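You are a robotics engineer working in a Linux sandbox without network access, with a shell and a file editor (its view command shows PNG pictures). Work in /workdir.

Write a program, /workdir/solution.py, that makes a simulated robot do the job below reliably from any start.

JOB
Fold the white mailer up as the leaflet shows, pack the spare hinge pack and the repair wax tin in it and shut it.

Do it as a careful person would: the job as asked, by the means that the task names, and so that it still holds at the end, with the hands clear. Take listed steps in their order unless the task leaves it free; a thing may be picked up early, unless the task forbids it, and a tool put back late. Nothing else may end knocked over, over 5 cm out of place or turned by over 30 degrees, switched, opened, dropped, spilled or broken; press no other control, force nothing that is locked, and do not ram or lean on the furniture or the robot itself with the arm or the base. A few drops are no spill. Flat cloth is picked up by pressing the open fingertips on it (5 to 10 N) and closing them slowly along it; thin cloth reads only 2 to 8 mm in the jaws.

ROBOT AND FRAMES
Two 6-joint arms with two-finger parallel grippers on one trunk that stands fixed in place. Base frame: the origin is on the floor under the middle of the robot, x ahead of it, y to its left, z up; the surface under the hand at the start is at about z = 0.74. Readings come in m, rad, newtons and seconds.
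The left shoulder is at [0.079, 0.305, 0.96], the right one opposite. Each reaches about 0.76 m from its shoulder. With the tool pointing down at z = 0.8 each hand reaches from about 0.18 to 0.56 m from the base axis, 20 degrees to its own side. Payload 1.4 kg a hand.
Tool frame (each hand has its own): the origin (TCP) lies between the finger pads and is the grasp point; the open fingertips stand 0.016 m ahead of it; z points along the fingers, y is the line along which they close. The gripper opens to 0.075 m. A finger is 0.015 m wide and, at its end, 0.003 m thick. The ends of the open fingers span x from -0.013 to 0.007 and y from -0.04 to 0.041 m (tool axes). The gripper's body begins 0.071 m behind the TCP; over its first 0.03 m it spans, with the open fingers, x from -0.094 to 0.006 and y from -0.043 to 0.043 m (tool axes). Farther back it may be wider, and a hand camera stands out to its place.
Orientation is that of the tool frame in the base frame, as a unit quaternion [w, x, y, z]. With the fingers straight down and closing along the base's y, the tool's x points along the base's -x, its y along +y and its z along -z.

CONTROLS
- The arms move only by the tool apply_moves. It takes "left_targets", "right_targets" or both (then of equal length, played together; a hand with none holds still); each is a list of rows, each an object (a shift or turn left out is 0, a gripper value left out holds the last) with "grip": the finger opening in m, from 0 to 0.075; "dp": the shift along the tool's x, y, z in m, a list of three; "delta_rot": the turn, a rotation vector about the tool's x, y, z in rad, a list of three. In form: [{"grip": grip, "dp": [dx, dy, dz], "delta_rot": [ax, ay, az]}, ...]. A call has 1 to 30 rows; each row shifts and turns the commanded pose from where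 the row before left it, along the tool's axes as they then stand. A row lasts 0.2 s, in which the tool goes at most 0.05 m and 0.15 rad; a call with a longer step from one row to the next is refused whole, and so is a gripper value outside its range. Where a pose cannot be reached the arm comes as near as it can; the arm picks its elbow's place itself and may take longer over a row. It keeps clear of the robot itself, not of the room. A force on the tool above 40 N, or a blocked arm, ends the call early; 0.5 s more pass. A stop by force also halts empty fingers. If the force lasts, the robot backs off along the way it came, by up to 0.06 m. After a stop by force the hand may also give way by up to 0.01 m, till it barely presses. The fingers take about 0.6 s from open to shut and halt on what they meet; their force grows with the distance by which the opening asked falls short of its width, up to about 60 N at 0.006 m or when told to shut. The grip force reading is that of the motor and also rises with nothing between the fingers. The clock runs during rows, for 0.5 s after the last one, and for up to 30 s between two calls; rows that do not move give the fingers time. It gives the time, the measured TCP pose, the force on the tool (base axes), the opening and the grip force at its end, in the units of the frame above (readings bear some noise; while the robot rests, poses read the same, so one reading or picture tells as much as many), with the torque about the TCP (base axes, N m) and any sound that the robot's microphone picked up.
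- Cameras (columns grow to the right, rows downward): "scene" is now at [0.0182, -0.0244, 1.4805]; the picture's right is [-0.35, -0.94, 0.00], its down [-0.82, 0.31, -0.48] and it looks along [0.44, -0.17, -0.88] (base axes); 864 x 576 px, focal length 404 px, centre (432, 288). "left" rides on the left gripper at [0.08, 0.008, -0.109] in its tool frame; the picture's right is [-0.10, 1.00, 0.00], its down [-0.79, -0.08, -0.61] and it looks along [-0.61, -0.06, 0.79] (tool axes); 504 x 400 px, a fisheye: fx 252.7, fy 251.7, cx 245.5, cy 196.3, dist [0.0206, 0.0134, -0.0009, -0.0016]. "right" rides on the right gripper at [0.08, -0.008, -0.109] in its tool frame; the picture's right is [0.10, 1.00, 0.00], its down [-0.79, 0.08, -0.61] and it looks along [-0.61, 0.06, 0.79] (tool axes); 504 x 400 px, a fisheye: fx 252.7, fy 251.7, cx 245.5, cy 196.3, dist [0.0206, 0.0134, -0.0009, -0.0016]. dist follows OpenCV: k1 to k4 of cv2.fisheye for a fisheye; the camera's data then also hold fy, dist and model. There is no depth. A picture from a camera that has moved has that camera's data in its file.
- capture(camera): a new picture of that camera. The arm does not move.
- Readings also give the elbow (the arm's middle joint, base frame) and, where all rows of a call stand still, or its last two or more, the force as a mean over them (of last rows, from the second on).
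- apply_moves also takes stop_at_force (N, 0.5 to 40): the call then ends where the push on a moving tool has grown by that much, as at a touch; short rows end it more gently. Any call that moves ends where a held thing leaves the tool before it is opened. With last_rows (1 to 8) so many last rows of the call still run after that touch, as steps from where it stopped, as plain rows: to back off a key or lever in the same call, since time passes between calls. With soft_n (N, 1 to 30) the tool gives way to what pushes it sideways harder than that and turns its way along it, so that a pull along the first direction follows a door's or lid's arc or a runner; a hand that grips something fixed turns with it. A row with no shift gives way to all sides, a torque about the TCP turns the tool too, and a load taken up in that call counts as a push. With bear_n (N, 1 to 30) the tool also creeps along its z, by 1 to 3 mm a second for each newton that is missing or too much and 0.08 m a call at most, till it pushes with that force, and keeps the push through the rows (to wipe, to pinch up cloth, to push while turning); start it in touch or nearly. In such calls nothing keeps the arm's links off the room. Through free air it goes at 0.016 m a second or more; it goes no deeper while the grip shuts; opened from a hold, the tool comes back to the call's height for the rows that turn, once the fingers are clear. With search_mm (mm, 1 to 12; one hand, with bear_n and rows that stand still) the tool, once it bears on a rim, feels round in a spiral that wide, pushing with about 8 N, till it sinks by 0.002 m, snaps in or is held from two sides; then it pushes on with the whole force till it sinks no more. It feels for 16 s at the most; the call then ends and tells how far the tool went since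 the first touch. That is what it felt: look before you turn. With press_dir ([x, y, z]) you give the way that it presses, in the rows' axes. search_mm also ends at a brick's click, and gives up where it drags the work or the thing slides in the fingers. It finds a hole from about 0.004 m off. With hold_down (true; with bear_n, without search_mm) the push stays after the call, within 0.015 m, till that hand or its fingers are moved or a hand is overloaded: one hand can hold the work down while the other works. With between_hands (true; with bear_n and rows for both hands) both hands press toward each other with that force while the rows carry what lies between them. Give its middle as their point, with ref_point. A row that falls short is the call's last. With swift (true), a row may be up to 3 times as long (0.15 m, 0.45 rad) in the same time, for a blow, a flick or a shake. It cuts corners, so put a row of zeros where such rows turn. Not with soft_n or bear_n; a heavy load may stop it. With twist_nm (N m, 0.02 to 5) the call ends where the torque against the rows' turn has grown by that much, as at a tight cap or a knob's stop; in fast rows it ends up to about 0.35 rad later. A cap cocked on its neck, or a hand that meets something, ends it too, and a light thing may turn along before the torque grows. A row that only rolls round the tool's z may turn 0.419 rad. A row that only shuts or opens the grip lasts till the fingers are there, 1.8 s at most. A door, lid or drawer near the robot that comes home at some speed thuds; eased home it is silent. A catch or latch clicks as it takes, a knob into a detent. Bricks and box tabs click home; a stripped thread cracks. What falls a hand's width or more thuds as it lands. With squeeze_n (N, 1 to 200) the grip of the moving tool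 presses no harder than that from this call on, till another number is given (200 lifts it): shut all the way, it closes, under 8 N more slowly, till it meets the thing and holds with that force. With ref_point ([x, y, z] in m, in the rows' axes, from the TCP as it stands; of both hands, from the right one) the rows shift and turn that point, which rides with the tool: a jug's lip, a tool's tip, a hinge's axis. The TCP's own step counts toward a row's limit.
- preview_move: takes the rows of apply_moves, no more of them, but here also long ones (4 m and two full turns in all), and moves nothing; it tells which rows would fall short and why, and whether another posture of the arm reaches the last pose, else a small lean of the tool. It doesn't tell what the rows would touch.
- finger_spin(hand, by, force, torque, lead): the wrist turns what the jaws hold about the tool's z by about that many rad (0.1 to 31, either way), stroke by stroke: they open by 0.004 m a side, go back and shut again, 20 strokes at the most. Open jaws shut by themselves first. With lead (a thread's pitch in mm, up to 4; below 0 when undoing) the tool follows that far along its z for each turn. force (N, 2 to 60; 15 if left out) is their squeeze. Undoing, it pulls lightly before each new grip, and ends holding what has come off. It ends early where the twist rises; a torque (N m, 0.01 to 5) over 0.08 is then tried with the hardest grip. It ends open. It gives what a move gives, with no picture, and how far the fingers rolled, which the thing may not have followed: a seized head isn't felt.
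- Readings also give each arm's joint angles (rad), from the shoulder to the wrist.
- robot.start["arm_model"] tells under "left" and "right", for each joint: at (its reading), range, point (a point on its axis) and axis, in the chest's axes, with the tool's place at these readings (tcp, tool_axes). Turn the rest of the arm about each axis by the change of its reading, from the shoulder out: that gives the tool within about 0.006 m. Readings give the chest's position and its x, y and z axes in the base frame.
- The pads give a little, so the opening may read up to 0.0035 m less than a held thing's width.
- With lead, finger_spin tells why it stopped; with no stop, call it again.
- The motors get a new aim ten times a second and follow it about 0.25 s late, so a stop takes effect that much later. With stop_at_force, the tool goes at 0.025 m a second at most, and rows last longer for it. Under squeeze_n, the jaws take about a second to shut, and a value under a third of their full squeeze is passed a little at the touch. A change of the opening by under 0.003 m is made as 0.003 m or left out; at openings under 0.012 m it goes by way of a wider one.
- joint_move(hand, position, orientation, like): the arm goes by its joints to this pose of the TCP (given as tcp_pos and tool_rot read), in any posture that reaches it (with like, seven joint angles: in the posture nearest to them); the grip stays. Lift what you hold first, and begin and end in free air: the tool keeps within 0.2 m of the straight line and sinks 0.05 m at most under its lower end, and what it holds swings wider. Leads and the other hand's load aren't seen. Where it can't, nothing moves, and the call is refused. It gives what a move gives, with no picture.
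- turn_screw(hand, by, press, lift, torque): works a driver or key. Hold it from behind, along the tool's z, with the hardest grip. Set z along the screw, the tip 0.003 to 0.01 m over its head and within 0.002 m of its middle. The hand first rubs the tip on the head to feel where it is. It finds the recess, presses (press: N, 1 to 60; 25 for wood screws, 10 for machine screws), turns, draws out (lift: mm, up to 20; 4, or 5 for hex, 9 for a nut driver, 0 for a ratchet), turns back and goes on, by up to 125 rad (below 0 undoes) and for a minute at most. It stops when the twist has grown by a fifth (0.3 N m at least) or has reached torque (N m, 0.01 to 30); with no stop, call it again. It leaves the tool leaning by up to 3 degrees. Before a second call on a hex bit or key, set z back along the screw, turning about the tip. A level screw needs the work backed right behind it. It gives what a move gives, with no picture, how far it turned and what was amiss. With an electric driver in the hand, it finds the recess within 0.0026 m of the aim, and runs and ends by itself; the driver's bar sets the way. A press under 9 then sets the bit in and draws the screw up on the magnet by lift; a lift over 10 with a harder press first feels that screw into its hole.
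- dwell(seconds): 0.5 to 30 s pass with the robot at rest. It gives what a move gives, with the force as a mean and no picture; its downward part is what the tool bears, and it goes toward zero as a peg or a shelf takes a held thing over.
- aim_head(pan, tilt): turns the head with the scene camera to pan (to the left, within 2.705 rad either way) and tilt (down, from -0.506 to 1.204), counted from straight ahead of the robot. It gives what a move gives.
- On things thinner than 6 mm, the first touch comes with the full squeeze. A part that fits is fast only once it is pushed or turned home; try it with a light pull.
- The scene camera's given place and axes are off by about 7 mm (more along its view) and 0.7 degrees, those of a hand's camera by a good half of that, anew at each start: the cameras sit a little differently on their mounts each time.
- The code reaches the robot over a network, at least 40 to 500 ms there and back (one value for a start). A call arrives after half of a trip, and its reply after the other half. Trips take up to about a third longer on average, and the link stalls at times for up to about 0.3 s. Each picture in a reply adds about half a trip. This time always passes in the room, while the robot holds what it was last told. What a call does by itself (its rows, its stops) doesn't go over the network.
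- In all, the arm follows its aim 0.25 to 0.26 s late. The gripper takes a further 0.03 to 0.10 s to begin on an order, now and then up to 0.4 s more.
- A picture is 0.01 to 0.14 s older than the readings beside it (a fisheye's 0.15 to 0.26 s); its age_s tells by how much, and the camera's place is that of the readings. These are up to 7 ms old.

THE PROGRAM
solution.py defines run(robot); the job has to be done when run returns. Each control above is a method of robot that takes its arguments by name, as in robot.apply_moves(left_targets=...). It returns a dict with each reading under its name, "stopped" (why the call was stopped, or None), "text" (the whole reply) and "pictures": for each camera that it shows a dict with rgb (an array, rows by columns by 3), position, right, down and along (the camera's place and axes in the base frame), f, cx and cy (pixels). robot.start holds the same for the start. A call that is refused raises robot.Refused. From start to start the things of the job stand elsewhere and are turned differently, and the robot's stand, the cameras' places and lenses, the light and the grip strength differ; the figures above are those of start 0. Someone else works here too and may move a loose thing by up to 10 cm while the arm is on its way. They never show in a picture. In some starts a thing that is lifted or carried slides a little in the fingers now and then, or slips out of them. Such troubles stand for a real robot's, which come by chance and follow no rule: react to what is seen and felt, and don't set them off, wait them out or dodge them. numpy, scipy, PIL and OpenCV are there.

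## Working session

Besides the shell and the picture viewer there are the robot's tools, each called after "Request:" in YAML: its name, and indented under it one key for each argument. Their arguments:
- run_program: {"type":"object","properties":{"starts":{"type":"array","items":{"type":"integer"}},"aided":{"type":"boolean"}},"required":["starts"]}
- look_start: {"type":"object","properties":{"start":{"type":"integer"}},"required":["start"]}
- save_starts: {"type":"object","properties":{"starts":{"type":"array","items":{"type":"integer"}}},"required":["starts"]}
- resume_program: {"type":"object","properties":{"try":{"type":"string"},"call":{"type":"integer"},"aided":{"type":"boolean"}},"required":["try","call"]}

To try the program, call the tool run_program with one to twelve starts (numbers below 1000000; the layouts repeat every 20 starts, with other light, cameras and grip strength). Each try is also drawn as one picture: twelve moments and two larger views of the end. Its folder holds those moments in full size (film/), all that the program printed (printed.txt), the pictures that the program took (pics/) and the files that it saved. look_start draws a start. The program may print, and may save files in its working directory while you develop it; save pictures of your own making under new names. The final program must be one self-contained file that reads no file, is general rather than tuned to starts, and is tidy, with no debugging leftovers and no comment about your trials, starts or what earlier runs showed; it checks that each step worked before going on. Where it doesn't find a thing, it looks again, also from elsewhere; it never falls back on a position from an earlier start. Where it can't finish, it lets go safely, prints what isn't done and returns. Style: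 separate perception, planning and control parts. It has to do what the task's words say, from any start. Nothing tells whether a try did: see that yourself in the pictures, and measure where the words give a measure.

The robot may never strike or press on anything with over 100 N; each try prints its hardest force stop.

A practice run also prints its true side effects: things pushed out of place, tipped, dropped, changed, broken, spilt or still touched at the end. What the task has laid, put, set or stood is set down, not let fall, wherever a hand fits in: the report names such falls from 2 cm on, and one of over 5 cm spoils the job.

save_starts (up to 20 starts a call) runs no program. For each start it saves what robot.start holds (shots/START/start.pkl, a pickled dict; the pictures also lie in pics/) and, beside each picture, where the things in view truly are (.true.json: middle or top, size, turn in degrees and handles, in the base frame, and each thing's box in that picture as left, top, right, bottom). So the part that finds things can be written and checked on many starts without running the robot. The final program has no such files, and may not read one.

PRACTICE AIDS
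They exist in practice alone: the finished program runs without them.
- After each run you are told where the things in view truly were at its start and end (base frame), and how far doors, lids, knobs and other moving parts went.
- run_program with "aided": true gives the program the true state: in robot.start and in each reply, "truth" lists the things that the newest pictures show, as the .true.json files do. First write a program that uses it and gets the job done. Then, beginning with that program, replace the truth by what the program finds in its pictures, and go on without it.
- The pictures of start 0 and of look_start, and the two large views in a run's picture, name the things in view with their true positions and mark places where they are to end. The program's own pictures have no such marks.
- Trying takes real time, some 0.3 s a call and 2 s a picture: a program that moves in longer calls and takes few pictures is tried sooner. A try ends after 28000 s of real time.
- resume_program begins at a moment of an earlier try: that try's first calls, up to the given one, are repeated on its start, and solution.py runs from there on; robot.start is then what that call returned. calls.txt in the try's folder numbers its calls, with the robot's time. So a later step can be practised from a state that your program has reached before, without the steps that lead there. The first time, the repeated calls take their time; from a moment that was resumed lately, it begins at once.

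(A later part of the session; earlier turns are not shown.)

```bash
cd /workdir && wc -l src/*.py hx.py ex.py body.py && cat src/a_geometry.py src/b_arm.py src/c_mailer.py
```

```text
  102 src/a_geometry.py
   83 src/b_arm.py
   90 src/c_mailer.py
  195 src/d_perception.py
  175 src/e_control.py
   89 src/f_planning.py
  134 src/g_job.py
   53 hx.py
   41 ex.py
   23 body.py
  985 total
"""Fold a roll-end mailer from its flat blank, pack two things in it and shut it.

Parts: geometry, arm model, mailer model, perception, control, planning, job.
Lengths are in metres, except on the mailer itself, where they are in millimetres.
"""
from dataclasses import dataclass, field, replace

import cv2
import numpy as np
from scipy.ndimage import gaussian_filter, map_coordinates

BENCH = 0.74
SIDES = {"right": 1, "left": -1}
OTHER = {"right": "left", "left": "right"}


class Trouble(Exception):
    """A step could not be done."""


# ------------------------------------------------------------------ geometry

def unit(v):
    v = np.asarray(v, float)
    return v / np.linalg.norm(v, axis=-1, keepdims=True)


def turn(vector):
    """Rotation matrix of a rotation vector."""
    return cv2.Rodrigues(np.asarray(vector, float))[0]


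def turn_vector(rotation):
    skew = (rotation - rotation.T)[[2, 0, 1], [1, 2, 0]] / 2
    if np.trace(rotation) > 2.99:
        return skew
    return cv2.Rodrigues(np.ascontiguousarray(rotation))[0].ravel()


def pose(rotation=np.eye(3), place=(0, 0, 0)):
    m = np.eye(4)
    m[:3, :3], m[:3, 3] = rotation, place
    return m


def inverse(m):
    return pose(m[:3, :3].T, -m[:3, :3].T @ m[:3, 3])


def carry(m, points):
    return np.asarray(points) @ m[:3, :3].T + m[:3, 3]


def nudge(six):
    """Pose from a shift and a rotation vector."""
    return pose(turn(six[3:6]), six[:3])


def difference(a, b):
    """The shift and rotation vector, in a's axes, that lead from a to b."""
    step = inverse(a) @ b
    return np.r_[step[:3, 3], turn_vector(step[:3, :3])]


def on_bench(x, y, yaw):
    return pose(turn([0, 0, yaw]), [x, y, BENCH])


def yaw_of(m):
    return np.arctan2(m[1, 0], m[0, 0])


def wrap(angle, period=2 * np.pi):
    return (angle + period / 2) % period - period / 2


def axes(z, x):
    """Rotation whose z axis is z and whose x axis is as near to x as it can be."""
    z = unit(z)
    y = unit(np.cross(z, x))
    return np.column_stack([np.cross(y, z), y, z])


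def from_quaternion(q):
    q = unit(q) * (1 if q[0] >= 0 else -1)
    return turn(q[1:] * 2 / np.sinc(np.arccos(min(q[0], 1)) / np.pi))


def cos(degrees):
    return np.cos(np.radians(degrees))


def sin(degrees):
    return np.sin(np.radians(degrees))


def slopes(function, x, step=1e-5):
    """Value of a function and its derivatives, one per last index."""
    value = function(x)
    return value, np.stack([(function(x + step * e) - value) / step for e in np.eye(len(x))], -1)


# ----------------------------------------------------------------- arm model

TIP = np.array([-0.003, 0, 0.016])
JOINT_LOW = np.array([-2.58, -1.536, 0.035, -1.536, 0.035, -2.059])
JOINT_HIGH = np.array([3.0, 2.059, 3.054, 1.536, 3.107, 2.059])
BACKLASH = np.array([2.9, 1.5, 0, 1.6, 2.3, 2.6]) * 1e-3
SAG = np.array([0, 3.1, -2.0, 12.8, 21, -5]) * 1e-3
FLIP = np.diag([-1.0, 1.0, -1.0])


class Arm:
    """Kinematics of one arm, with the errors between its readings and its true pose.

    errors holds six joint offsets, the shoulder's displacement and the hand camera's.
    """
    USUAL = np.r_[np.zeros(10), -0.012, np.zeros(7)]
    SPREAD = np.r_[0.008, 0.005, 0.008, 0.055, 0.03, 0.04,
                   0.018, 0.012, 0.005, 0.003, 0.005, 0.012,
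                   0.003, 0.003, 0.007, 0.005, 0.005, 0.005]

    def __init__(self, name):
        self.sign = SIDES[name]
        self.shoulder = np.array([0.06, -0.3 * self.sign, 0.96])
        self.errors = self.USUAL.copy()

    def links(self, q):
        """Tool pose, and a point on each joint's axis with that axis."""
        s, quarter = self.sign, np.pi / 2
        upper = pose(turn([0, 0, s * q[0]]), self.shoulder) @ pose(turn([0, q[1], 0]), [0.02, 0, 0])
        fore = upper @ pose(turn([0, q[2] - quarter, 0]), [0, 0, 0.264])
        wrist = fore @ pose(turn([0, q[3] - quarter, 0]), [0.245, 0, 0.06])
        hand = wrist @ pose(turn([-s * (q[4] - quarter), 0, 0]), [0, 0, -0.074])
        tool = hand @ pose(turn([0, 0, -s * q[5]])) @ pose(FLIP, [-0.044, 0, -0.166])
        points = np.array([self.shoulder] + [m[:3, 3] for m in (upper, fore, wrist, hand, hand)])
        pitch = upper[:3, 1]
        return tool, points, np.array([[0, 0, s], pitch, pitch, pitch, -s * wrist[:3, 0], -s * hand[:3, 2]])

    def tool(self, q):
        return self.links(q)[0]

    def joints(self, tool):
        """Joint angles for a tool pose, or None beyond the arm's length."""
        s, rotation = self.sign, tool[:3, :3] @ FLIP
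        hand = tool[:3, 3] + rotation @ [0.044, 0, 0.166] - self.shoulder
        heading = np.arctan2(hand[1], hand[0])
        m = turn([0, 0, -heading]) @ rotation
        pitch = np.arctan2(m[0, 2], m[2, 2])
        out, up = np.hypot(*hand[:2]) - 0.02 + 0.074 * np.sin(pitch), hand[2] + 0.074 * np.cos(pitch)
        upper, fore = 0.264, np.hypot(0.245, 0.06)
        cosine = (out ** 2 + up ** 2 - upper ** 2 - fore ** 2) / (2 * upper * fore)
        if abs(cosine) > 0.985:
            return None
        bend = np.arccos(cosine)
        lift = np.arctan2(out, up) - np.arctan2(fore * np.sin(bend), upper + fore * np.cos(bend))
        elbow = bend + np.arctan2(0.06, 0.245)
        return np.array([s * heading, lift, elbow, pitch - lift - elbow + np.pi,
                         np.pi / 2 + s * np.arcsin(np.clip(m[1, 2], -1, 1)), -s * np.arctan2(m[1, 0], m[1, 1])])

    def levers(self, q, at):
        """How the tool's point 'at' moves with each joint (6 x 3)."""
        tool, points, directions = self.links(q)
        return np.cross(directions, carry(tool, at) - points)

    def weight_torques(self, q):
        return -10 * self.levers(q, [-0.03, 0, -0.13])[:, 2]

    def shoulder_error(self, errors):
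        return pose(place=self.shoulder) @ nudge(errors[6:12]) @ pose(place=-self.shoulder)

    def true_tool(self, q, ways=0, errors=None):
        """Where the tool truly is at readings q, which the joints came to in the given ways."""
        errors = self.errors if errors is None else errors
        return self.shoulder_error(errors) @ self.tool(q + errors[:6] - BACKLASH * ways + SAG * self.weight_torques(q))

    def readings_for(self, tool, margin=0.02):
        """The joint readings at which the tool is truly at this pose, or None if there are none."""
        q = self.joints(inverse(self.shoulder_error(self.errors)) @ tool)
        if q is None:
            return None
        q = q - self.errors[:6] - SAG * self.weight_torques(q)
        return q if np.all((q > JOINT_LOW + margin) & (q < JOINT_HIGH - margin)) else None


# -------------------------------------------------------------- mailer model

CARD = 3.0
BLANK_MIDDLE = np.array([0, 0.055, 0])


@dataclass
class Panel:
    """A panel of the flat blank: its crease lies 'crease' along the way 'out' from the base's middle.

    corners runs anticlockwise; cuts lists the free edges, with the card on their left.
    """
    parent: str
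    out: tuple
    crease: float
    corners: list
    cuts: list

    def flipped(self, x, y, parent):
        def flip(points):
            return [(x * a, y * b) for a, b in points][::x * y]
        return Panel(parent, (x * self.out[0], y * self.out[1]), self.crease,
                     flip(self.corners), [flip(cut) for cut in self.cuts])


def blank_panels():
    def box(x0, y0, x1, y1):
        return [(x0, y0), (x1, y0), (x1, y1), (x0, y1)]

    slots = [cut for x in (-102.3, 102.3) for y in (-35, 35)
             for cut in ([(x - 2.2, y - 13), (x - 2.2, y + 13)], [(x + 2.2, y + 13), (x + 2.2, y - 13)])]
    tuck = [(92.6, 262), (92.6, 297), (87.7, 312.6), (73, 319.7), (-73, 319.7), (-87.7, 312.6), (-92.6, 297), (-92.6, 262)]
    wing = [(99, 134), (116, 140.6), (128, 150.7), (141, 167.3), (153.5, 189.3), (153.5, 235), (99, 254.4)]
    ear = [(107, 70.3), (165, 70.3), (168.1, 74), (168.1, 114), (143.5, 127.6), (107, 130.4)]
    inner = [(180, -64.1), (244.3, -61.4), (244.3, 61.4), (180, 64.1)]
    panels = {
        "base": Panel("", (0, 0), 0, box(-108.3, -66.4, 108.3, 66.4), slots),
        "front": Panel("base", (0, -1), 66.4, box(-106, -132.4, 106, -66.4),
                       [[(-105, -132.4), (-12, -132.4)], [(12, -132.4), (105, -132.4)]]),
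        "back": Panel("base", (0, 1), 66.4, box(-106, 66.4, 106, 131.4), []),
        "lid": Panel("back", (0, 1), 131.4, box(-98, 131.4, 98, 260.8), []),
        "tuck": Panel("lid", (0, 1), 260.8, tuck, [tuck]),
    }
    for side, s in SIDES.items():
        panels[side + " wing"] = Panel("", (1, 0), 97, wing, [wing[1:]]).flipped(s, 1, "lid")
        for wall, w in (("front", -1), ("back", 1)):
            panels[f"{side} {wall} ear"] = Panel("", (1, 0), 104.8, ear, [ear[2:]]).flipped(s, w, wall)
        panels[side + " outer"] = Panel("", (1, 0), 108.3, box(108.3, -68.4, 173.3, 68.4), []).flipped(s, 1, "base")
        panels[side + " top"] = Panel("", (1, 0), 173.3, box(173.3, -64, 180, 64), []).flipped(s, 1, side + " outer")
        cuts = [inner[:2] + [(244.3, -51)], [(244.3, -20), (244.3, 20)], [(244.3, 51)] + inner[2:]]
        panels[side + " inner"] = Panel("", (1, 0), 180, inner, cuts).flipped(s, 1, side + " top")
    return panels


PANELS = blank_panels()


def panel_poses(angles):
    """What each panel's fold (degrees, by name) does to its flat coordinates (mm)."""
    poses = {"base": np.eye(4)}
    for name, panel in PANELS.items():
        if panel.parent:
            x, y = panel.out
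            rotation = turn(np.radians(angles.get(name, 0)) * np.array([y, -x, 0]))
            pivot = np.array([x * panel.crease, y * panel.crease, CARD / 2])
            poses[name] = poses[panel.parent] @ pose(rotation, pivot - rotation @ pivot)
    return poses


def cut_samples(panel, step=5):
    """Points along a panel's free edges, each with the way out of the card."""
    points, outward = [], []
    for cut in panel.cuts:
        for a, b in zip(np.array(cut[:-1], float), np.array(cut[1:], float)):
            count = max(1, int(np.linalg.norm(b - a) / step))
            along = unit(b - a)
            points += [[*(a + (b - a) * (i + 0.5) / count), CARD] for i in range(count)]
            outward += [[along[1], -along[0], 0]] * count
    return np.reshape(points, (-1, 3)), np.reshape(outward, (-1, 3))


def flat_edges():
    """Points of the flat blank's outline (m), each with its two neighbours: along the edge and outside."""
    points, outward = (np.vstack(part) for part in zip(*map(cut_samples, PANELS.values())))
    return np.stack([points, points + np.cross([0, 0, 1], outward), points + outward]) / 1000


OUTLINE = flat_edges()
```

```bash
cd /workdir && cat src/e_control.py src/f_planning.py
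```

```text
# ------------------------------------------------------------------- control

STIFFNESS = np.array([80, 80, 80, 10, 10, 10.0])
DROOP = np.array([0, -5, -3, -1, 0, 0]) * 1e-3
FRICTION = np.array([5.3, 4.5, 11, 17.5, 19, 15]) * 1e-3
FRICTION_PER_LOAD = np.array([0, 6.0, 3.0, 5.0, 0, 0]) * 1e-3


@dataclass
class Aim:
    """Where the tool's point 'at' truly is to be, and with what force it is to push there.

    A free aim is reached by turning the joints evenly, any other one along a straight line.
    """
    point: np.ndarray
    rotation: np.ndarray
    at: np.ndarray = field(default_factory=TIP.copy)
    push: np.ndarray = field(default_factory=lambda: np.zeros(3))
    grip: float = None
    free: bool = False

    @property
    def tool(self):
        return pose(self.rotation, self.point - self.rotation @ self.at)

    def moved(self, shift, **changes):
        return replace(self, point=self.point + shift, **changes)


class Hand:
    """Turns aims into commands for one soft arm, leading each joint by its friction and its load."""

    def __init__(self, name, reading):
        self.name, self.arm = name, Arm(name)
        self.read(reading)
        self.at, self.grip = TIP, self.width
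        self.start_afresh()

    def start_afresh(self):
        """Take the measured pose as the commanded one, as the robot does after a stop."""
        self.command = self.arm.tool(self.q)
        self.goal, self.turning_point = self.q.copy(), self.q.copy()
        self.ways, self.trim, self.push = np.zeros(6), np.zeros(6), np.zeros(3)

    def read(self, reading):
        self.q = self.arm.joints(pose(from_quaternion(reading[self.name + "_tool_rot"]), reading[self.name + "_tcp_pos"]))
        self.width = reading[self.name + "_width"]

    def tool(self):
        return self.arm.true_tool(self.q, self.ways)

    def tip(self):
        return carry(self.tool(), self.at)

    def miss(self):
        """How far the working point is from where it was sent."""
        return self.tip() - carry(self.arm.true_tool(self.goal), self.at)

    def readings_for(self, aim):
        """Joint readings for an aim; the tool leans outward a little where the wrist is at its limit."""
        across = unit(np.cross(aim.point - self.arm.shoulder, [0, 0, 1]))
        for lean in np.arange(0, 0.25, 0.01):
            q = self.arm.readings_for(replace(aim, rotation=turn(across * lean) @ aim.rotation).tool, 0.04)
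            if q is not None:
                return q
        raise Trouble(f"the {self.name} hand can't reach {np.round(aim.point, 3)}")

    def rows_needed(self, aim, pace):
        way = np.linalg.norm(aim.point - carry(self.arm.true_tool(self.goal), aim.at))
        swing = np.abs(self.readings_for(aim) - self.goal).max()
        squeeze = 0 if aim.grip is None else abs(aim.grip - self.grip)
        press = np.linalg.norm(aim.push - self.push)
        return int(np.ceil(max(way / pace, swing / min(0.12, 6 * pace), squeeze / (2 * pace), press / 4, 0.5)))

    def lead(self, q):
        """The command that brings the joints to readings q."""
        moved = np.abs(q - self.turning_point) > 0.0015
        self.ways = np.where(moved, np.sign(q - self.turning_point), self.ways)
        self.turning_point = np.where(moved, q, self.turning_point)
        friction = FRICTION + BACKLASH + FRICTION_PER_LOAD * np.abs(self.arm.weight_torques(q))
        ahead = q + DROOP + self.trim + friction * self.ways + self.arm.levers(q, self.at) @ self.push / STIFFNESS
        return self.arm.tool(np.clip(ahead, JOINT_LOW + 0.005, JOINT_HIGH - 0.005))

    def commands(self, aim, count):
        """(commanded pose, grip) for each of count steps to the aim."""
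        first, last = self.goal, self.readings_for(aim)
        start = self.arm.true_tool(first)
        origin, spin = carry(start, aim.at), turn_vector(start[:3, :3].T @ aim.rotation)
        push, grip, steps = self.push, self.grip, []
        self.at = aim.at
        for u in np.arange(1, count + 1) / count:
            if aim.free:
                q = first + (last - first) * u
                self.trim = self.trim * (1 - u)
            else:
                between = replace(aim, point=origin + (aim.point - origin) * u, rotation=start[:3, :3] @ turn(spin * u))
                q = self.readings_for(between)
            self.push = push + (aim.push - push) * u
            self.grip = grip if aim.grip is None else grip + (aim.grip - grip) * u
            steps.append((self.lead(q), self.grip))
        self.goal = last
        return steps

    def correction(self):
        """A command that takes out what the joints still miss."""
        short = self.goal + BACKLASH * self.ways - self.q
        wrong = np.abs(short) > 0.002
        self.trim = self.trim + np.where(wrong & (np.sign(short) == self.ways), short, 0)
        self.ways = np.where(wrong, np.sign(short), self.ways)
        self.turning_point = self.goal.copy()
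        return self.lead(self.goal), self.grip


class Body:
    """Both hands and the head."""

    def __init__(self, robot):
        self.robot = robot
        self.hands = {name: Hand(name, robot.start) for name in SIDES}

    def call(self, control, **arguments):
        try:
            reply = getattr(self.robot, control)(**arguments)
        except self.robot.Refused as refusal:
            raise Trouble(f"{control} was refused: {refusal}") from refusal
        if "left_tcp_pos" in reply:
            for hand in self.hands.values():
                hand.read(reply)
        return reply

    def picture(self, camera):
        return Picture(self.call("capture", camera=camera)["pictures"][camera])

    def move(self, paths, pace=0.02, wait=0, **options):
        """Take each hand named in paths through its aims; pace is the longest step of one row."""
        paths = {name: path if isinstance(path, list) else [path] for name, path in paths.items()}
        steps = {name: [] for name in paths}
        for i in range(max(map(len, paths.values()))):
            aims = {name: path[min(i, len(path) - 1)] for name, path in paths.items()}
            count = max(self.hands[name].rows_needed(aim, pace) for name, aim in aims.items())
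            for name, aim in aims.items():
                steps[name] += self.hands[name].commands(aim, count)
        self.send({name: s + s[-1:] * wait for name, s in steps.items()}, **options)

    def settle(self, *names, within=0.001):
        """Bring hands that hang in free air exactly to their aims."""
        for _ in range(3):
            off = [name for name in names if np.linalg.norm(self.hands[name].miss()) > within]
            if off:
                self.send({name: [self.hands[name].correction()] * 2 for name in off})

    def send(self, steps, **options):
        """Play the commanded poses, cut into rows and calls that the robot takes."""
        rows, now = [], {name: self.hands[name].command for name in steps}
        for together in zip(*steps.values()):
            ways = {name: difference(now[name], tool) for name, (tool, _) in zip(steps, together)}
            parts = 1 + int(max(max(np.linalg.norm(w[:3]) / 0.048, np.linalg.norm(w[3:]) / 0.145) for w in ways.values()))
            rows += [{name: (now[name] @ nudge(ways[name] * (k + 1) / parts), grip)
                      for name, (_, grip) in zip(steps, together)} for k in range(parts)]
            now = {name: rows[-1][name][0] for name in steps}
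        for first in range(0, len(rows), 30):
            targets = {name + "_targets": [] for name in steps}
            for row in rows[first:first + 30]:
                for name, (tool, grip) in row.items():
                    step = difference(self.hands[name].command, tool)
                    self.hands[name].command = tool
                    targets[name + "_targets"].append({"dp": step[:3].tolist(), "delta_rot": step[3:].tolist(),
                                                       "grip": float(np.clip(grip, 0, 0.075))})
            reply = self.call("apply_moves", **targets, **options)
            if reply["stopped"] or "out of reach" in reply["text"]:
                for name in steps:
                    self.hands[name].start_afresh()
                raise Trouble(f"a move was cut short: {reply['stopped'] or 'out of reach'}")


# ------------------------------------------------------------------ planning

WORK_PLACE = on_bench(0.355, 0, -np.pi / 2)
TURNING_SPOT = np.array([0.39, 0, BENCH])
GYRATION = 0.157
UP = np.array([0, 0, 1.0])
PARKED = (-0.9, 0, 1.9, 1.2, 1.57, 0)
LOOKOUTS = ((0.0, 0.9, 1.4, 1.3, 1.0, 1.1), (0.0, 0.3, 2.5, 0.1, 0.7, 1.7), (1.0, 0.9, 1.2, 1.3, 1.4, 0.5),
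            (0.4, 0.5, 2.1, 1.1, 0.9, -1.7), (0.1, 0.8, 1.2, 1.0, 0.9, -1.3), (0.9, 0.3, 2.4, -0.1, 2.2, -1.0),
            (0.4, 0.1, 2.5, -0.2, 2.1, -0.2), (1.0, 0.7, 1.8, -0.1, 2.3, 1.4))


class Site:
    """Makes aims from millimetres and directions in the mailer's frame; the left side's are mirrored."""

    def __init__(self, mailer, side="right"):
        self.mailer, self.mirror = mailer, np.array([SIDES[side], 1, 1])

    def way(self, vector):
        return self.mailer[:3, :3] @ (self.mirror * vector)

    def point(self, millimetres):
        return self.mailer[:3, 3] + self.way(millimetres) / 1000

    def local(self, point):
        return carry(inverse(self.mailer), point) * self.mirror * 1000

    def aim(self, point, along, camera, push=(0, 0, 0), grip=None, finger=None, free=False):
        """The fingertips point 'along' with the camera toward 'camera'.

        With 'finger', the point is the inner edge of the open fingertip that lies that way.
        """
        rotation, at = axes(self.way(along), self.way(camera)), TIP.copy()
        if finger is not None:
            at[1] = np.sign(rotation[:, 1] @ self.way(finger)) * grip / 2
        return Aim(self.point(point), rotation, at, self.way(push), grip, free)


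def posture(arm, q, grip=0.0):
    tool = arm.true_tool(np.array(q))
    return Aim(carry(tool, TIP), tool[:3, :3], grip=grip, free=True)


def from_above(arm, point):
    """An aim for the shut fingers at a point, leaning outward as the reach demands, or None beyond the reach."""
    out = (point - arm.shoulder) * [1, 1, 0]
    lean, out = 200 * max(0, np.linalg.norm(out) - 0.45), unit(out)
    # At a great lean the camera must be beside the fingers, or it would meet the bench.
    aim = Aim(point, axes(out * sin(lean) - UP * cos(lean), -out if lean < 36 else np.cross(out, UP) * arm.sign), grip=0.0)
    return aim if all(arm.readings_for(aim.moved(UP * z).tool, 0.08) is not None for z in (0, 0.045)) else None


def edge_stroke(arm, blank, edge, outward, angle):
    """Aims for a fingertip on the bench that draws an edge of the flat blank round, and the turn that they give.

    The stroke never leads away from the robot: pushed that way, the soft arm digs its fingers in.
    """
    middle, way = carry(blank, BLANK_MIDDLE), np.sign(angle)
    lever = np.cross(outward, edge - middle)[2]
    if way * lever < 0.1:
        return [], 0
    pivot = middle + np.cross(outward, UP) * GYRATION ** 2 / lever
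    aims, reached = [], 0
    for swept in np.r_[-way * 0.045, np.linspace(0, angle, 2 + int(abs(angle) / 0.06))]:
        spin = turn(UP * swept)
        point, normal = pivot + spin @ (edge - pivot), spin @ outward
        heading, drift = unit(way * np.cross(UP, point - pivot)), pivot + spin @ (middle - pivot) - TURNING_SPOT
        aim, out = from_above(arm, point), (point - arm.shoulder) * [1, 1, 0]
        if (aim is None or point[0] < 0.27 or np.linalg.norm(out) > 0.62 or heading @ unit(out) > 0.1
                or np.linalg.norm(drift) > 0.09):
            break
        half_finger = np.abs(normal @ aim.rotation) @ [0.01, 0.003, 0]
        aims.append(aim.moved(normal * half_finger, push=2 * heading - 2 * UP))
        reached = abs(swept) if len(aims) > 1 else 0
    return aims, reached


def plan_swing(arms, blank, angle):
    """The hand and the stroke that turn the flat blank by as much of the angle as can be done at once."""
    name = "left" if angle > 0 else "right"
    edges = [((220, 63), (0, 1)), ((225, -62), (0, -1)), ((93, 288), (1, 0)), ((153.5, 222), (1, 0)),
             ((168, -100), (1, 0)), ((130, -129), (0.08, -1)), ((155, 121), (0.49, 0.87)), ((135, 159), (0.79, -0.61))]
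    sites = [Site(blank, side) for side in SIDES]
    aims, reached = max((edge_stroke(arms[name], blank, site.point((*edge, 0)), site.way((*outward, 0)), angle)
                         for edge, outward in edges for site in sites), key=lambda stroke: stroke[1])
    if not reached:
        raise Trouble("no edge of the flat mailer can be drawn round")
    return name, aims
```

```bash
cd /workdir && cat src/g_job.py hx.py ex.py p.sh build.sh solution.py
```

```text
# ----------------------------------------------------------------------- job

class Job:
    def __init__(self, robot):
        self.body = Body(robot)
        self.hands = self.body.hands
        self.head = None
        self.mailer = None

    # Looking

    def park(self, *names):
        self.body.move({name: posture(self.hands[name].arm, PARKED, None) for name in names or SIDES}, pace=0.045)

    def look(self):
        picture = self.body.picture("scene")
        if self.head is not None:
            picture.place = self.head
        return picture

    def find_blank(self):
        for _ in range(2):
            found = locate_blank(self.look())
            if found:
                self.mailer = found[0]
                return found[1]
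            self.park()
        raise Trouble("the flat mailer isn't in sight")

    def survey(self):
        """Use the flat blank as a gauge for the head camera and for both arms."""
        for _ in range(3):
            self.head = self.find_blank()
            blank, good = self.mailer, True
            for name, hand in self.hands.items():
                views = []
                for q in LOOKOUTS:
                    self.body.move({name: posture(hand.arm, q)}, pace=0.045, wait=2)
                    views.append(HandView(self.body.picture(name), hand.q, hand.ways))
                self.park(name)
                good &= calibrate_arm(hand.arm, views, blank) >= 5
            self.find_blank()
            if good and np.abs(difference(blank, self.mailer)).max() < 0.004:
                return
        raise Trouble("the arms could not be gauged against the flat mailer")

    def find(self, thing):
        for _ in range(2):
            found = find_thing(self.look(), thing)
            if found is not None:
                return found
            self.park()
        raise Trouble(f"the {thing.name} isn't in sight")

    # Making room

    def come_down(self, aims, hover=0.04):
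        """Bring hands from free air to just above their aims."""
        self.body.move({name: aim.moved(UP * hover, free=True, push=np.zeros(3)) for name, aim in aims.items()}, pace=0.04)
        self.body.move({name: aim.moved(UP * 0.008, push=np.zeros(3)) for name, aim in aims.items()}, pace=0.012, wait=1)
        self.body.settle(*aims, within=0.002)

    def lift_off(self, *names, height=0.04):
        """Let hands that bear on something relax, first sideways and then upward, and raise them."""
        paths = {}
        for name in names:
            hand = self.hands[name]
            here = Aim(hand.tip(), hand.arm.true_tool(hand.goal)[:3, :3], hand.at, hand.push * UP)
            paths[name] = [here, here.moved(0, push=np.zeros(3)), here.moved(UP * height, push=np.zeros(3))]
        self.body.move(paths, pace=0.015)

    def slide(self, name, start, end, force):
        """Press a fingertip on something and draw it over the bench."""
        hand, way = self.hands[name], unit(end - start)
        first, last = (from_above(hand.arm, point) for point in (start, end))
        if first is None or last is None:
            raise Trouble(f"{np.round(start, 3)} is out of reach")
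        self.come_down({name: first})
        pull = force * (0.6 * way - UP)
        self.body.move({name: [first, first.moved(0, push=-UP * force), first.moved(0, push=pull),
                               last.moved(0, push=pull)]}, pace=0.012, wait=1)
        for _ in range(2):
            short = np.clip((end - hand.tip()) @ way, 0, 0.02)
            if short > 0.003:
                last = last.moved(way * short, push=pull)
                self.body.move({name: last}, pace=0.012, wait=1)
        self.lift_off(name)
        self.park(name)

    def swing_blank(self, angle):
        name, aims = plan_swing({name: hand.arm for name, hand in self.hands.items()}, self.mailer, angle)
        self.come_down({name: aims[0]})
        back = unit(aims[-2].point - aims[-1].point) * 0.008
        self.body.move({name: [aims[0].moved(0, push=-2 * UP)] + aims[1:]}, pace=0.012, wait=1)
        self.body.move({name: aims[-1].moved(back, push=np.zeros(3))}, pace=0.01)
        self.lift_off(name)
        self.park(name)

    def set_aside(self, thing):
        """Slide a thing out of the blank's way, to where its hand can take it later."""
        spot = np.array([0.41, -0.43 * SIDES[thing.hand], BENCH])
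        for _ in range(4):
            place = self.find(thing)[:3, 3]
            if np.abs(place - spot).max() < 0.035:
                return
            self.slide(thing.hand, place + UP * thing.size[2], spot + UP * thing.size[2], 5)
        raise Trouble(f"the {thing.name} could not be moved aside")

    def square_blank(self):
        """Slide and turn the flat blank until it lies before the robot with its lid pointing away."""
        for _ in range(30):
            self.find_blank()
            middle, angle = carry(self.mailer, BLANK_MIDDLE), wrap(yaw_of(WORK_PLACE) - yaw_of(self.mailer))
            straight = abs(angle) < 0.05
            spot = carry(WORK_PLACE, BLANK_MIDDLE) if abs(angle) < 0.3 else TURNING_SPOT
            if np.linalg.norm(middle - spot) > (0.009 if straight else 0.022):
                self.slide("right" if middle[1] < 0 else "left", middle + UP * CARD / 1000, spot + UP * CARD / 1000, 14)
            elif not straight:
                self.swing_blank(angle)
            else:
                return
        raise Trouble("the flat mailer could not be brought into place")

    def prepare(self):
        self.body.call("aim_head", pan=0, tilt=1.1)
        self.park()
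        self.survey()
        first = self.mailer
        for thing in (PACK, TIN):
            self.set_aside(thing)
        self.square_blank()
        if np.linalg.norm(carry(first, BLANK_MIDDLE) - carry(self.mailer, BLANK_MIDDLE)) > 0.1:
            self.survey()

"""dev harness: truth, logs, checkpoints"""
import pickle, sys, traceback, time, os
import lib
from lib import *
np.set_printoptions(precision=3,suppress=True,linewidth=220)
S=dict(n=0,truth={},log=[],shots=0,save=False,job=None)
_call=Body.call
def call(self,control,**kw):
    r=_call(self,control,**kw); S['n']+=1
    if 'truth' in r and control=='capture': S['truth'].update({t['name'].replace('white mailer ',''):dict(t,n=S['n']) for t in r['truth']})
    if control=='capture':
        S['shot']=d=r['pictures'][kw['camera']]
        if S['save']: save(f"{S['n']:03d}{kw['camera'][0]}")
    if 'left_tcp_pos' in r:
        S['last']=r
        for l in r['text'].split('\n'):
            if l.strip() and not l.startswith(('time_s','left_','right_','chest','head pan','left joints allow','right joints allow')): print('  !',S['n'],l[:300])
    return r
Body.call=call
def save(name):
    j=S['job']; d=dict(S['shot'],truth=dict(S['truth']),n=S['n'],head=j.head,mailer=j.mailer,hands=pickle.dumps(j.hands),angles=dict(getattr(j,'angles',{})))
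    pickle.dump(d,open(name+'.pkl','wb'))
SHORT={'front wall':'F','back wall':'B','lid':'L','tuck flap':'T'}
for s in ('left','right'):
    for k,v in (('front ear','fe'),('back ear','be'),('outer wall','o'),('wall top','t'),('inner wall','i'),('lid wing','w')): SHORT[s+' '+k]=s[0]+v
def angles(): return ' '.join(f"{v}={S['truth'][k]['now']:.0f}{'' if S['truth'][k]['n']>=S['n']-2 else '?'}" for k,v in SHORT.items() if k in S['truth'] and abs(S['truth'][k]['now'])>1.5)
def st(job,tag='',cap=True,name=None,cam='scene',only=None):
    if cap: job.body.picture(cam)
    if name: save(name)
    m=S['truth'].get('white mailer'); site=Site(job.mailer); o=''
    for h,hand in job.hands.items():
        if np.abs(hand.goal-PARKED).max()>0.2 and only in (None,h): o+=f" {h[0].upper()}{np.round(site.local(hand.tip())).astype(int).tolist()}m{np.round(job.mailer[:3,:3].T@hand.miss()*1000).astype(int).tolist()}".replace(', ',',')+(f'w{hand.width*1000:.1f}' if hand.grip>0 or hand.width>.001 else '')
    print(S['n'],tag,o,'|',angles() if cap else '',(f"@{m['centre'][0]*1000:.0f},{m['centre'][1]*1000:.0f},{m['centre'][2]*1000:.0f},{m['yaw']:.0f}"+(f" tilt{m['tilt']}" if m.get('tilt') else '')) if m and cap else '')
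def ckpt(job,name):
    r=job.body.robot; job.body.robot=None; pickle.dump((job,S['n'],S['truth']),open(f'ck_{name}.pkl','wb')); job.body.robot=r; print('CKPT',name,S['n'])
def load(robot,run,name):
    job,S['n'],S['truth']=pickle.load(open(f'/workdir/runs/{run}/ck_{name}.pkl','rb')); job.body.robot=robot; S['job']=job; return job
def new(robot):
    S['job']=Job(robot); return S['job']
def guard(f):
    def run(robot):
        try: f(robot)
        except Trouble as e: print('TROUBLE',S['n'],e,[x.name+':'+str(x.lineno) for x in traceback.extract_tb(e.__traceback__)][1:-1])
        except Exception: traceback.print_exc(file=sys.stdout)
        print(' '*3000)
    return run
def trace(job):
    m=Body.send
    def send(self,steps,**k):
        try: m(self,steps,**k)
        finally:
            st(job,'  mv%d'%len(next(iter(steps.values()))),cap=False); print('        F',*[h[0]+str(np.round(job.mailer[:3,:3].T@S['last'][h+'_wrist_force']).astype(int)) for h in steps])
    Body.send=send
from hx import *
Z=np.array([0,0,1.0]); X=np.array([1.0,0,0]); Y=np.array([0,1.0,0])
def arc(crease,out,r,a,off=0):
    out=np.array(out,float)
    return np.array(crease,float)+r*(out*cos(a)+Z*sin(a))+off*(out*sin(a)-Z*cos(a))
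def hold(job,name,pt,f=9):
    site=Site(job.mailer,name); a=from_above(job.hands[name].arm,site.point(pt))
    job.come_down({name:a}); job.body.move({name:[a,a.moved(0,push=-f*UP)]},pace=0.012)
def go(job,name,aims,tag='',pace=0.01,pic=None,cap=True,wait=1):
    job.body.move({name:aims},pace=pace,wait=wait); st(job,tag,cap=cap,name=pic)
import body
def lean(toward_x=0,toward_y=0):
    "fingers point down and by these degrees toward +x / +y"
    return unit([np.tan(np.radians(toward_x)),np.tan(np.radians(toward_y)),-1])
def hold(job,name,pt,f=12,along=lean(-20,5),cam=(0.4,-1,0)):
    site=Site(job.mailer,name); a=site.aim(pt,along,cam,grip=0)
    job.come_down({name:a}); job.body.move({name:[a,a.moved(0,push=-f*UP)]},pace=0.012)
def clear(job):
    Sp=[body.spheres(h,job.hands[h].tool(),job.hands[h].width) for h in SIDES]
    return f"gap{body.gap(*Sp)*1000:.0f} plate{min(map(body.plate_gap,Sp))*1000:.0f}"
def F(job,h='right'): return np.round(job.mailer[:3,:3].T@S['last'][h+'_wrist_force'],1)
def go(job,name,aims,tag='',pace=0.01,pic=None,cap=True,wait=1):
    job.body.move({name:aims},pace=pace,wait=wait); st(job,f'{tag} F{F(job,name).tolist()}'.replace(', ',','),cap=cap,name=pic,only=name)
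def crease_torque(job,h,point):
    r=S['last']; Rm=job.mailer[:3,:3].T
    return np.round(Rm@(np.array(r[h+'_ft_torque'])+np.cross(np.array(r[h+'_tcp_pos'])-Site(job.mailer).point(point),r[h+'_wrist_force'])),2)
def PP(name,**ang): return panel_poses({k.replace('_',' '):v for k,v in ang.items()})[name]
def ride(site,M,p,along,cam,**k): return site.aim(carry(M,np.array(p,float)),M[:3,:3]@np.array(along,float),M[:3,:3]@np.array(cam,float),**k)
def chk(job,h,aims,other=None,tag=''):
    o=[]
    for a in aims:
        q=job.hands[h].arm.readings_for(a.tool,0.0)
        if q is None: o.append('--'); continue
        Sp=body.spheres(h,a.tool,a.grip or 0); m=np.minimum(q-JOINT_LOW,JOINT_HIGH-q)
        o.append(f"q{m.argmin()+1}:{m.min():.2f}/p{body.plate_gap(Sp)*1000:.0f}/f{body.floor_gap(Sp)*1000:.0f}"+(f"/g{body.gap(Sp,body.spheres(OTHER[h],other.tool))*1000:.0f}" if other else ''))
    print(tag,*o)
def offline():
    class R: pass
    job,_,_=pickle.load(open('/workdir/runs/024_start11/ck_flat.pkl','rb')); job.mailer=WORK_PLACE
    for h in SIDES: job.hands[h].arm.errors=Arm.USUAL.copy()
    return job
for d in $(./last.sh ${1:-1}); do echo "== $d"; tr -s ' ' < $d/printed.txt; done
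cat /workdir/src/[a-z]_*.py > /workdir/lib.py
import sys; sys.path.insert(0,'/workdir')
from ex import *
@guard
def run(robot):
    job=load(robot,'032_start11','pinched'); S_=Site(job.mailer,'right'); R='right'
    P=lambda a,w,l,push=(0,0,0): S_.aim(arc((104.8,-66.4,1.5),-Y,58,39+a),lean(0,l),-Y,grip=w,push=push)
    for a in (5,10,15,20,26,32,38,44):
        go(job,R,P(a,0.0,-10-a),a,pace=0.008,pic=f'p{a}'); print('    ',crease_torque(job,R,(105,-66.4,1.5))[0])
    go(job,R,P(44,0.012,-54),'open',wait=3);print('    ',crease_torque(job,R,(105,-66.4,1.5))[0])
    go(job,R,P(46,0.012,-56),'free');print('    ',crease_torque(job,R,(105,-66.4,1.5))[0])
```

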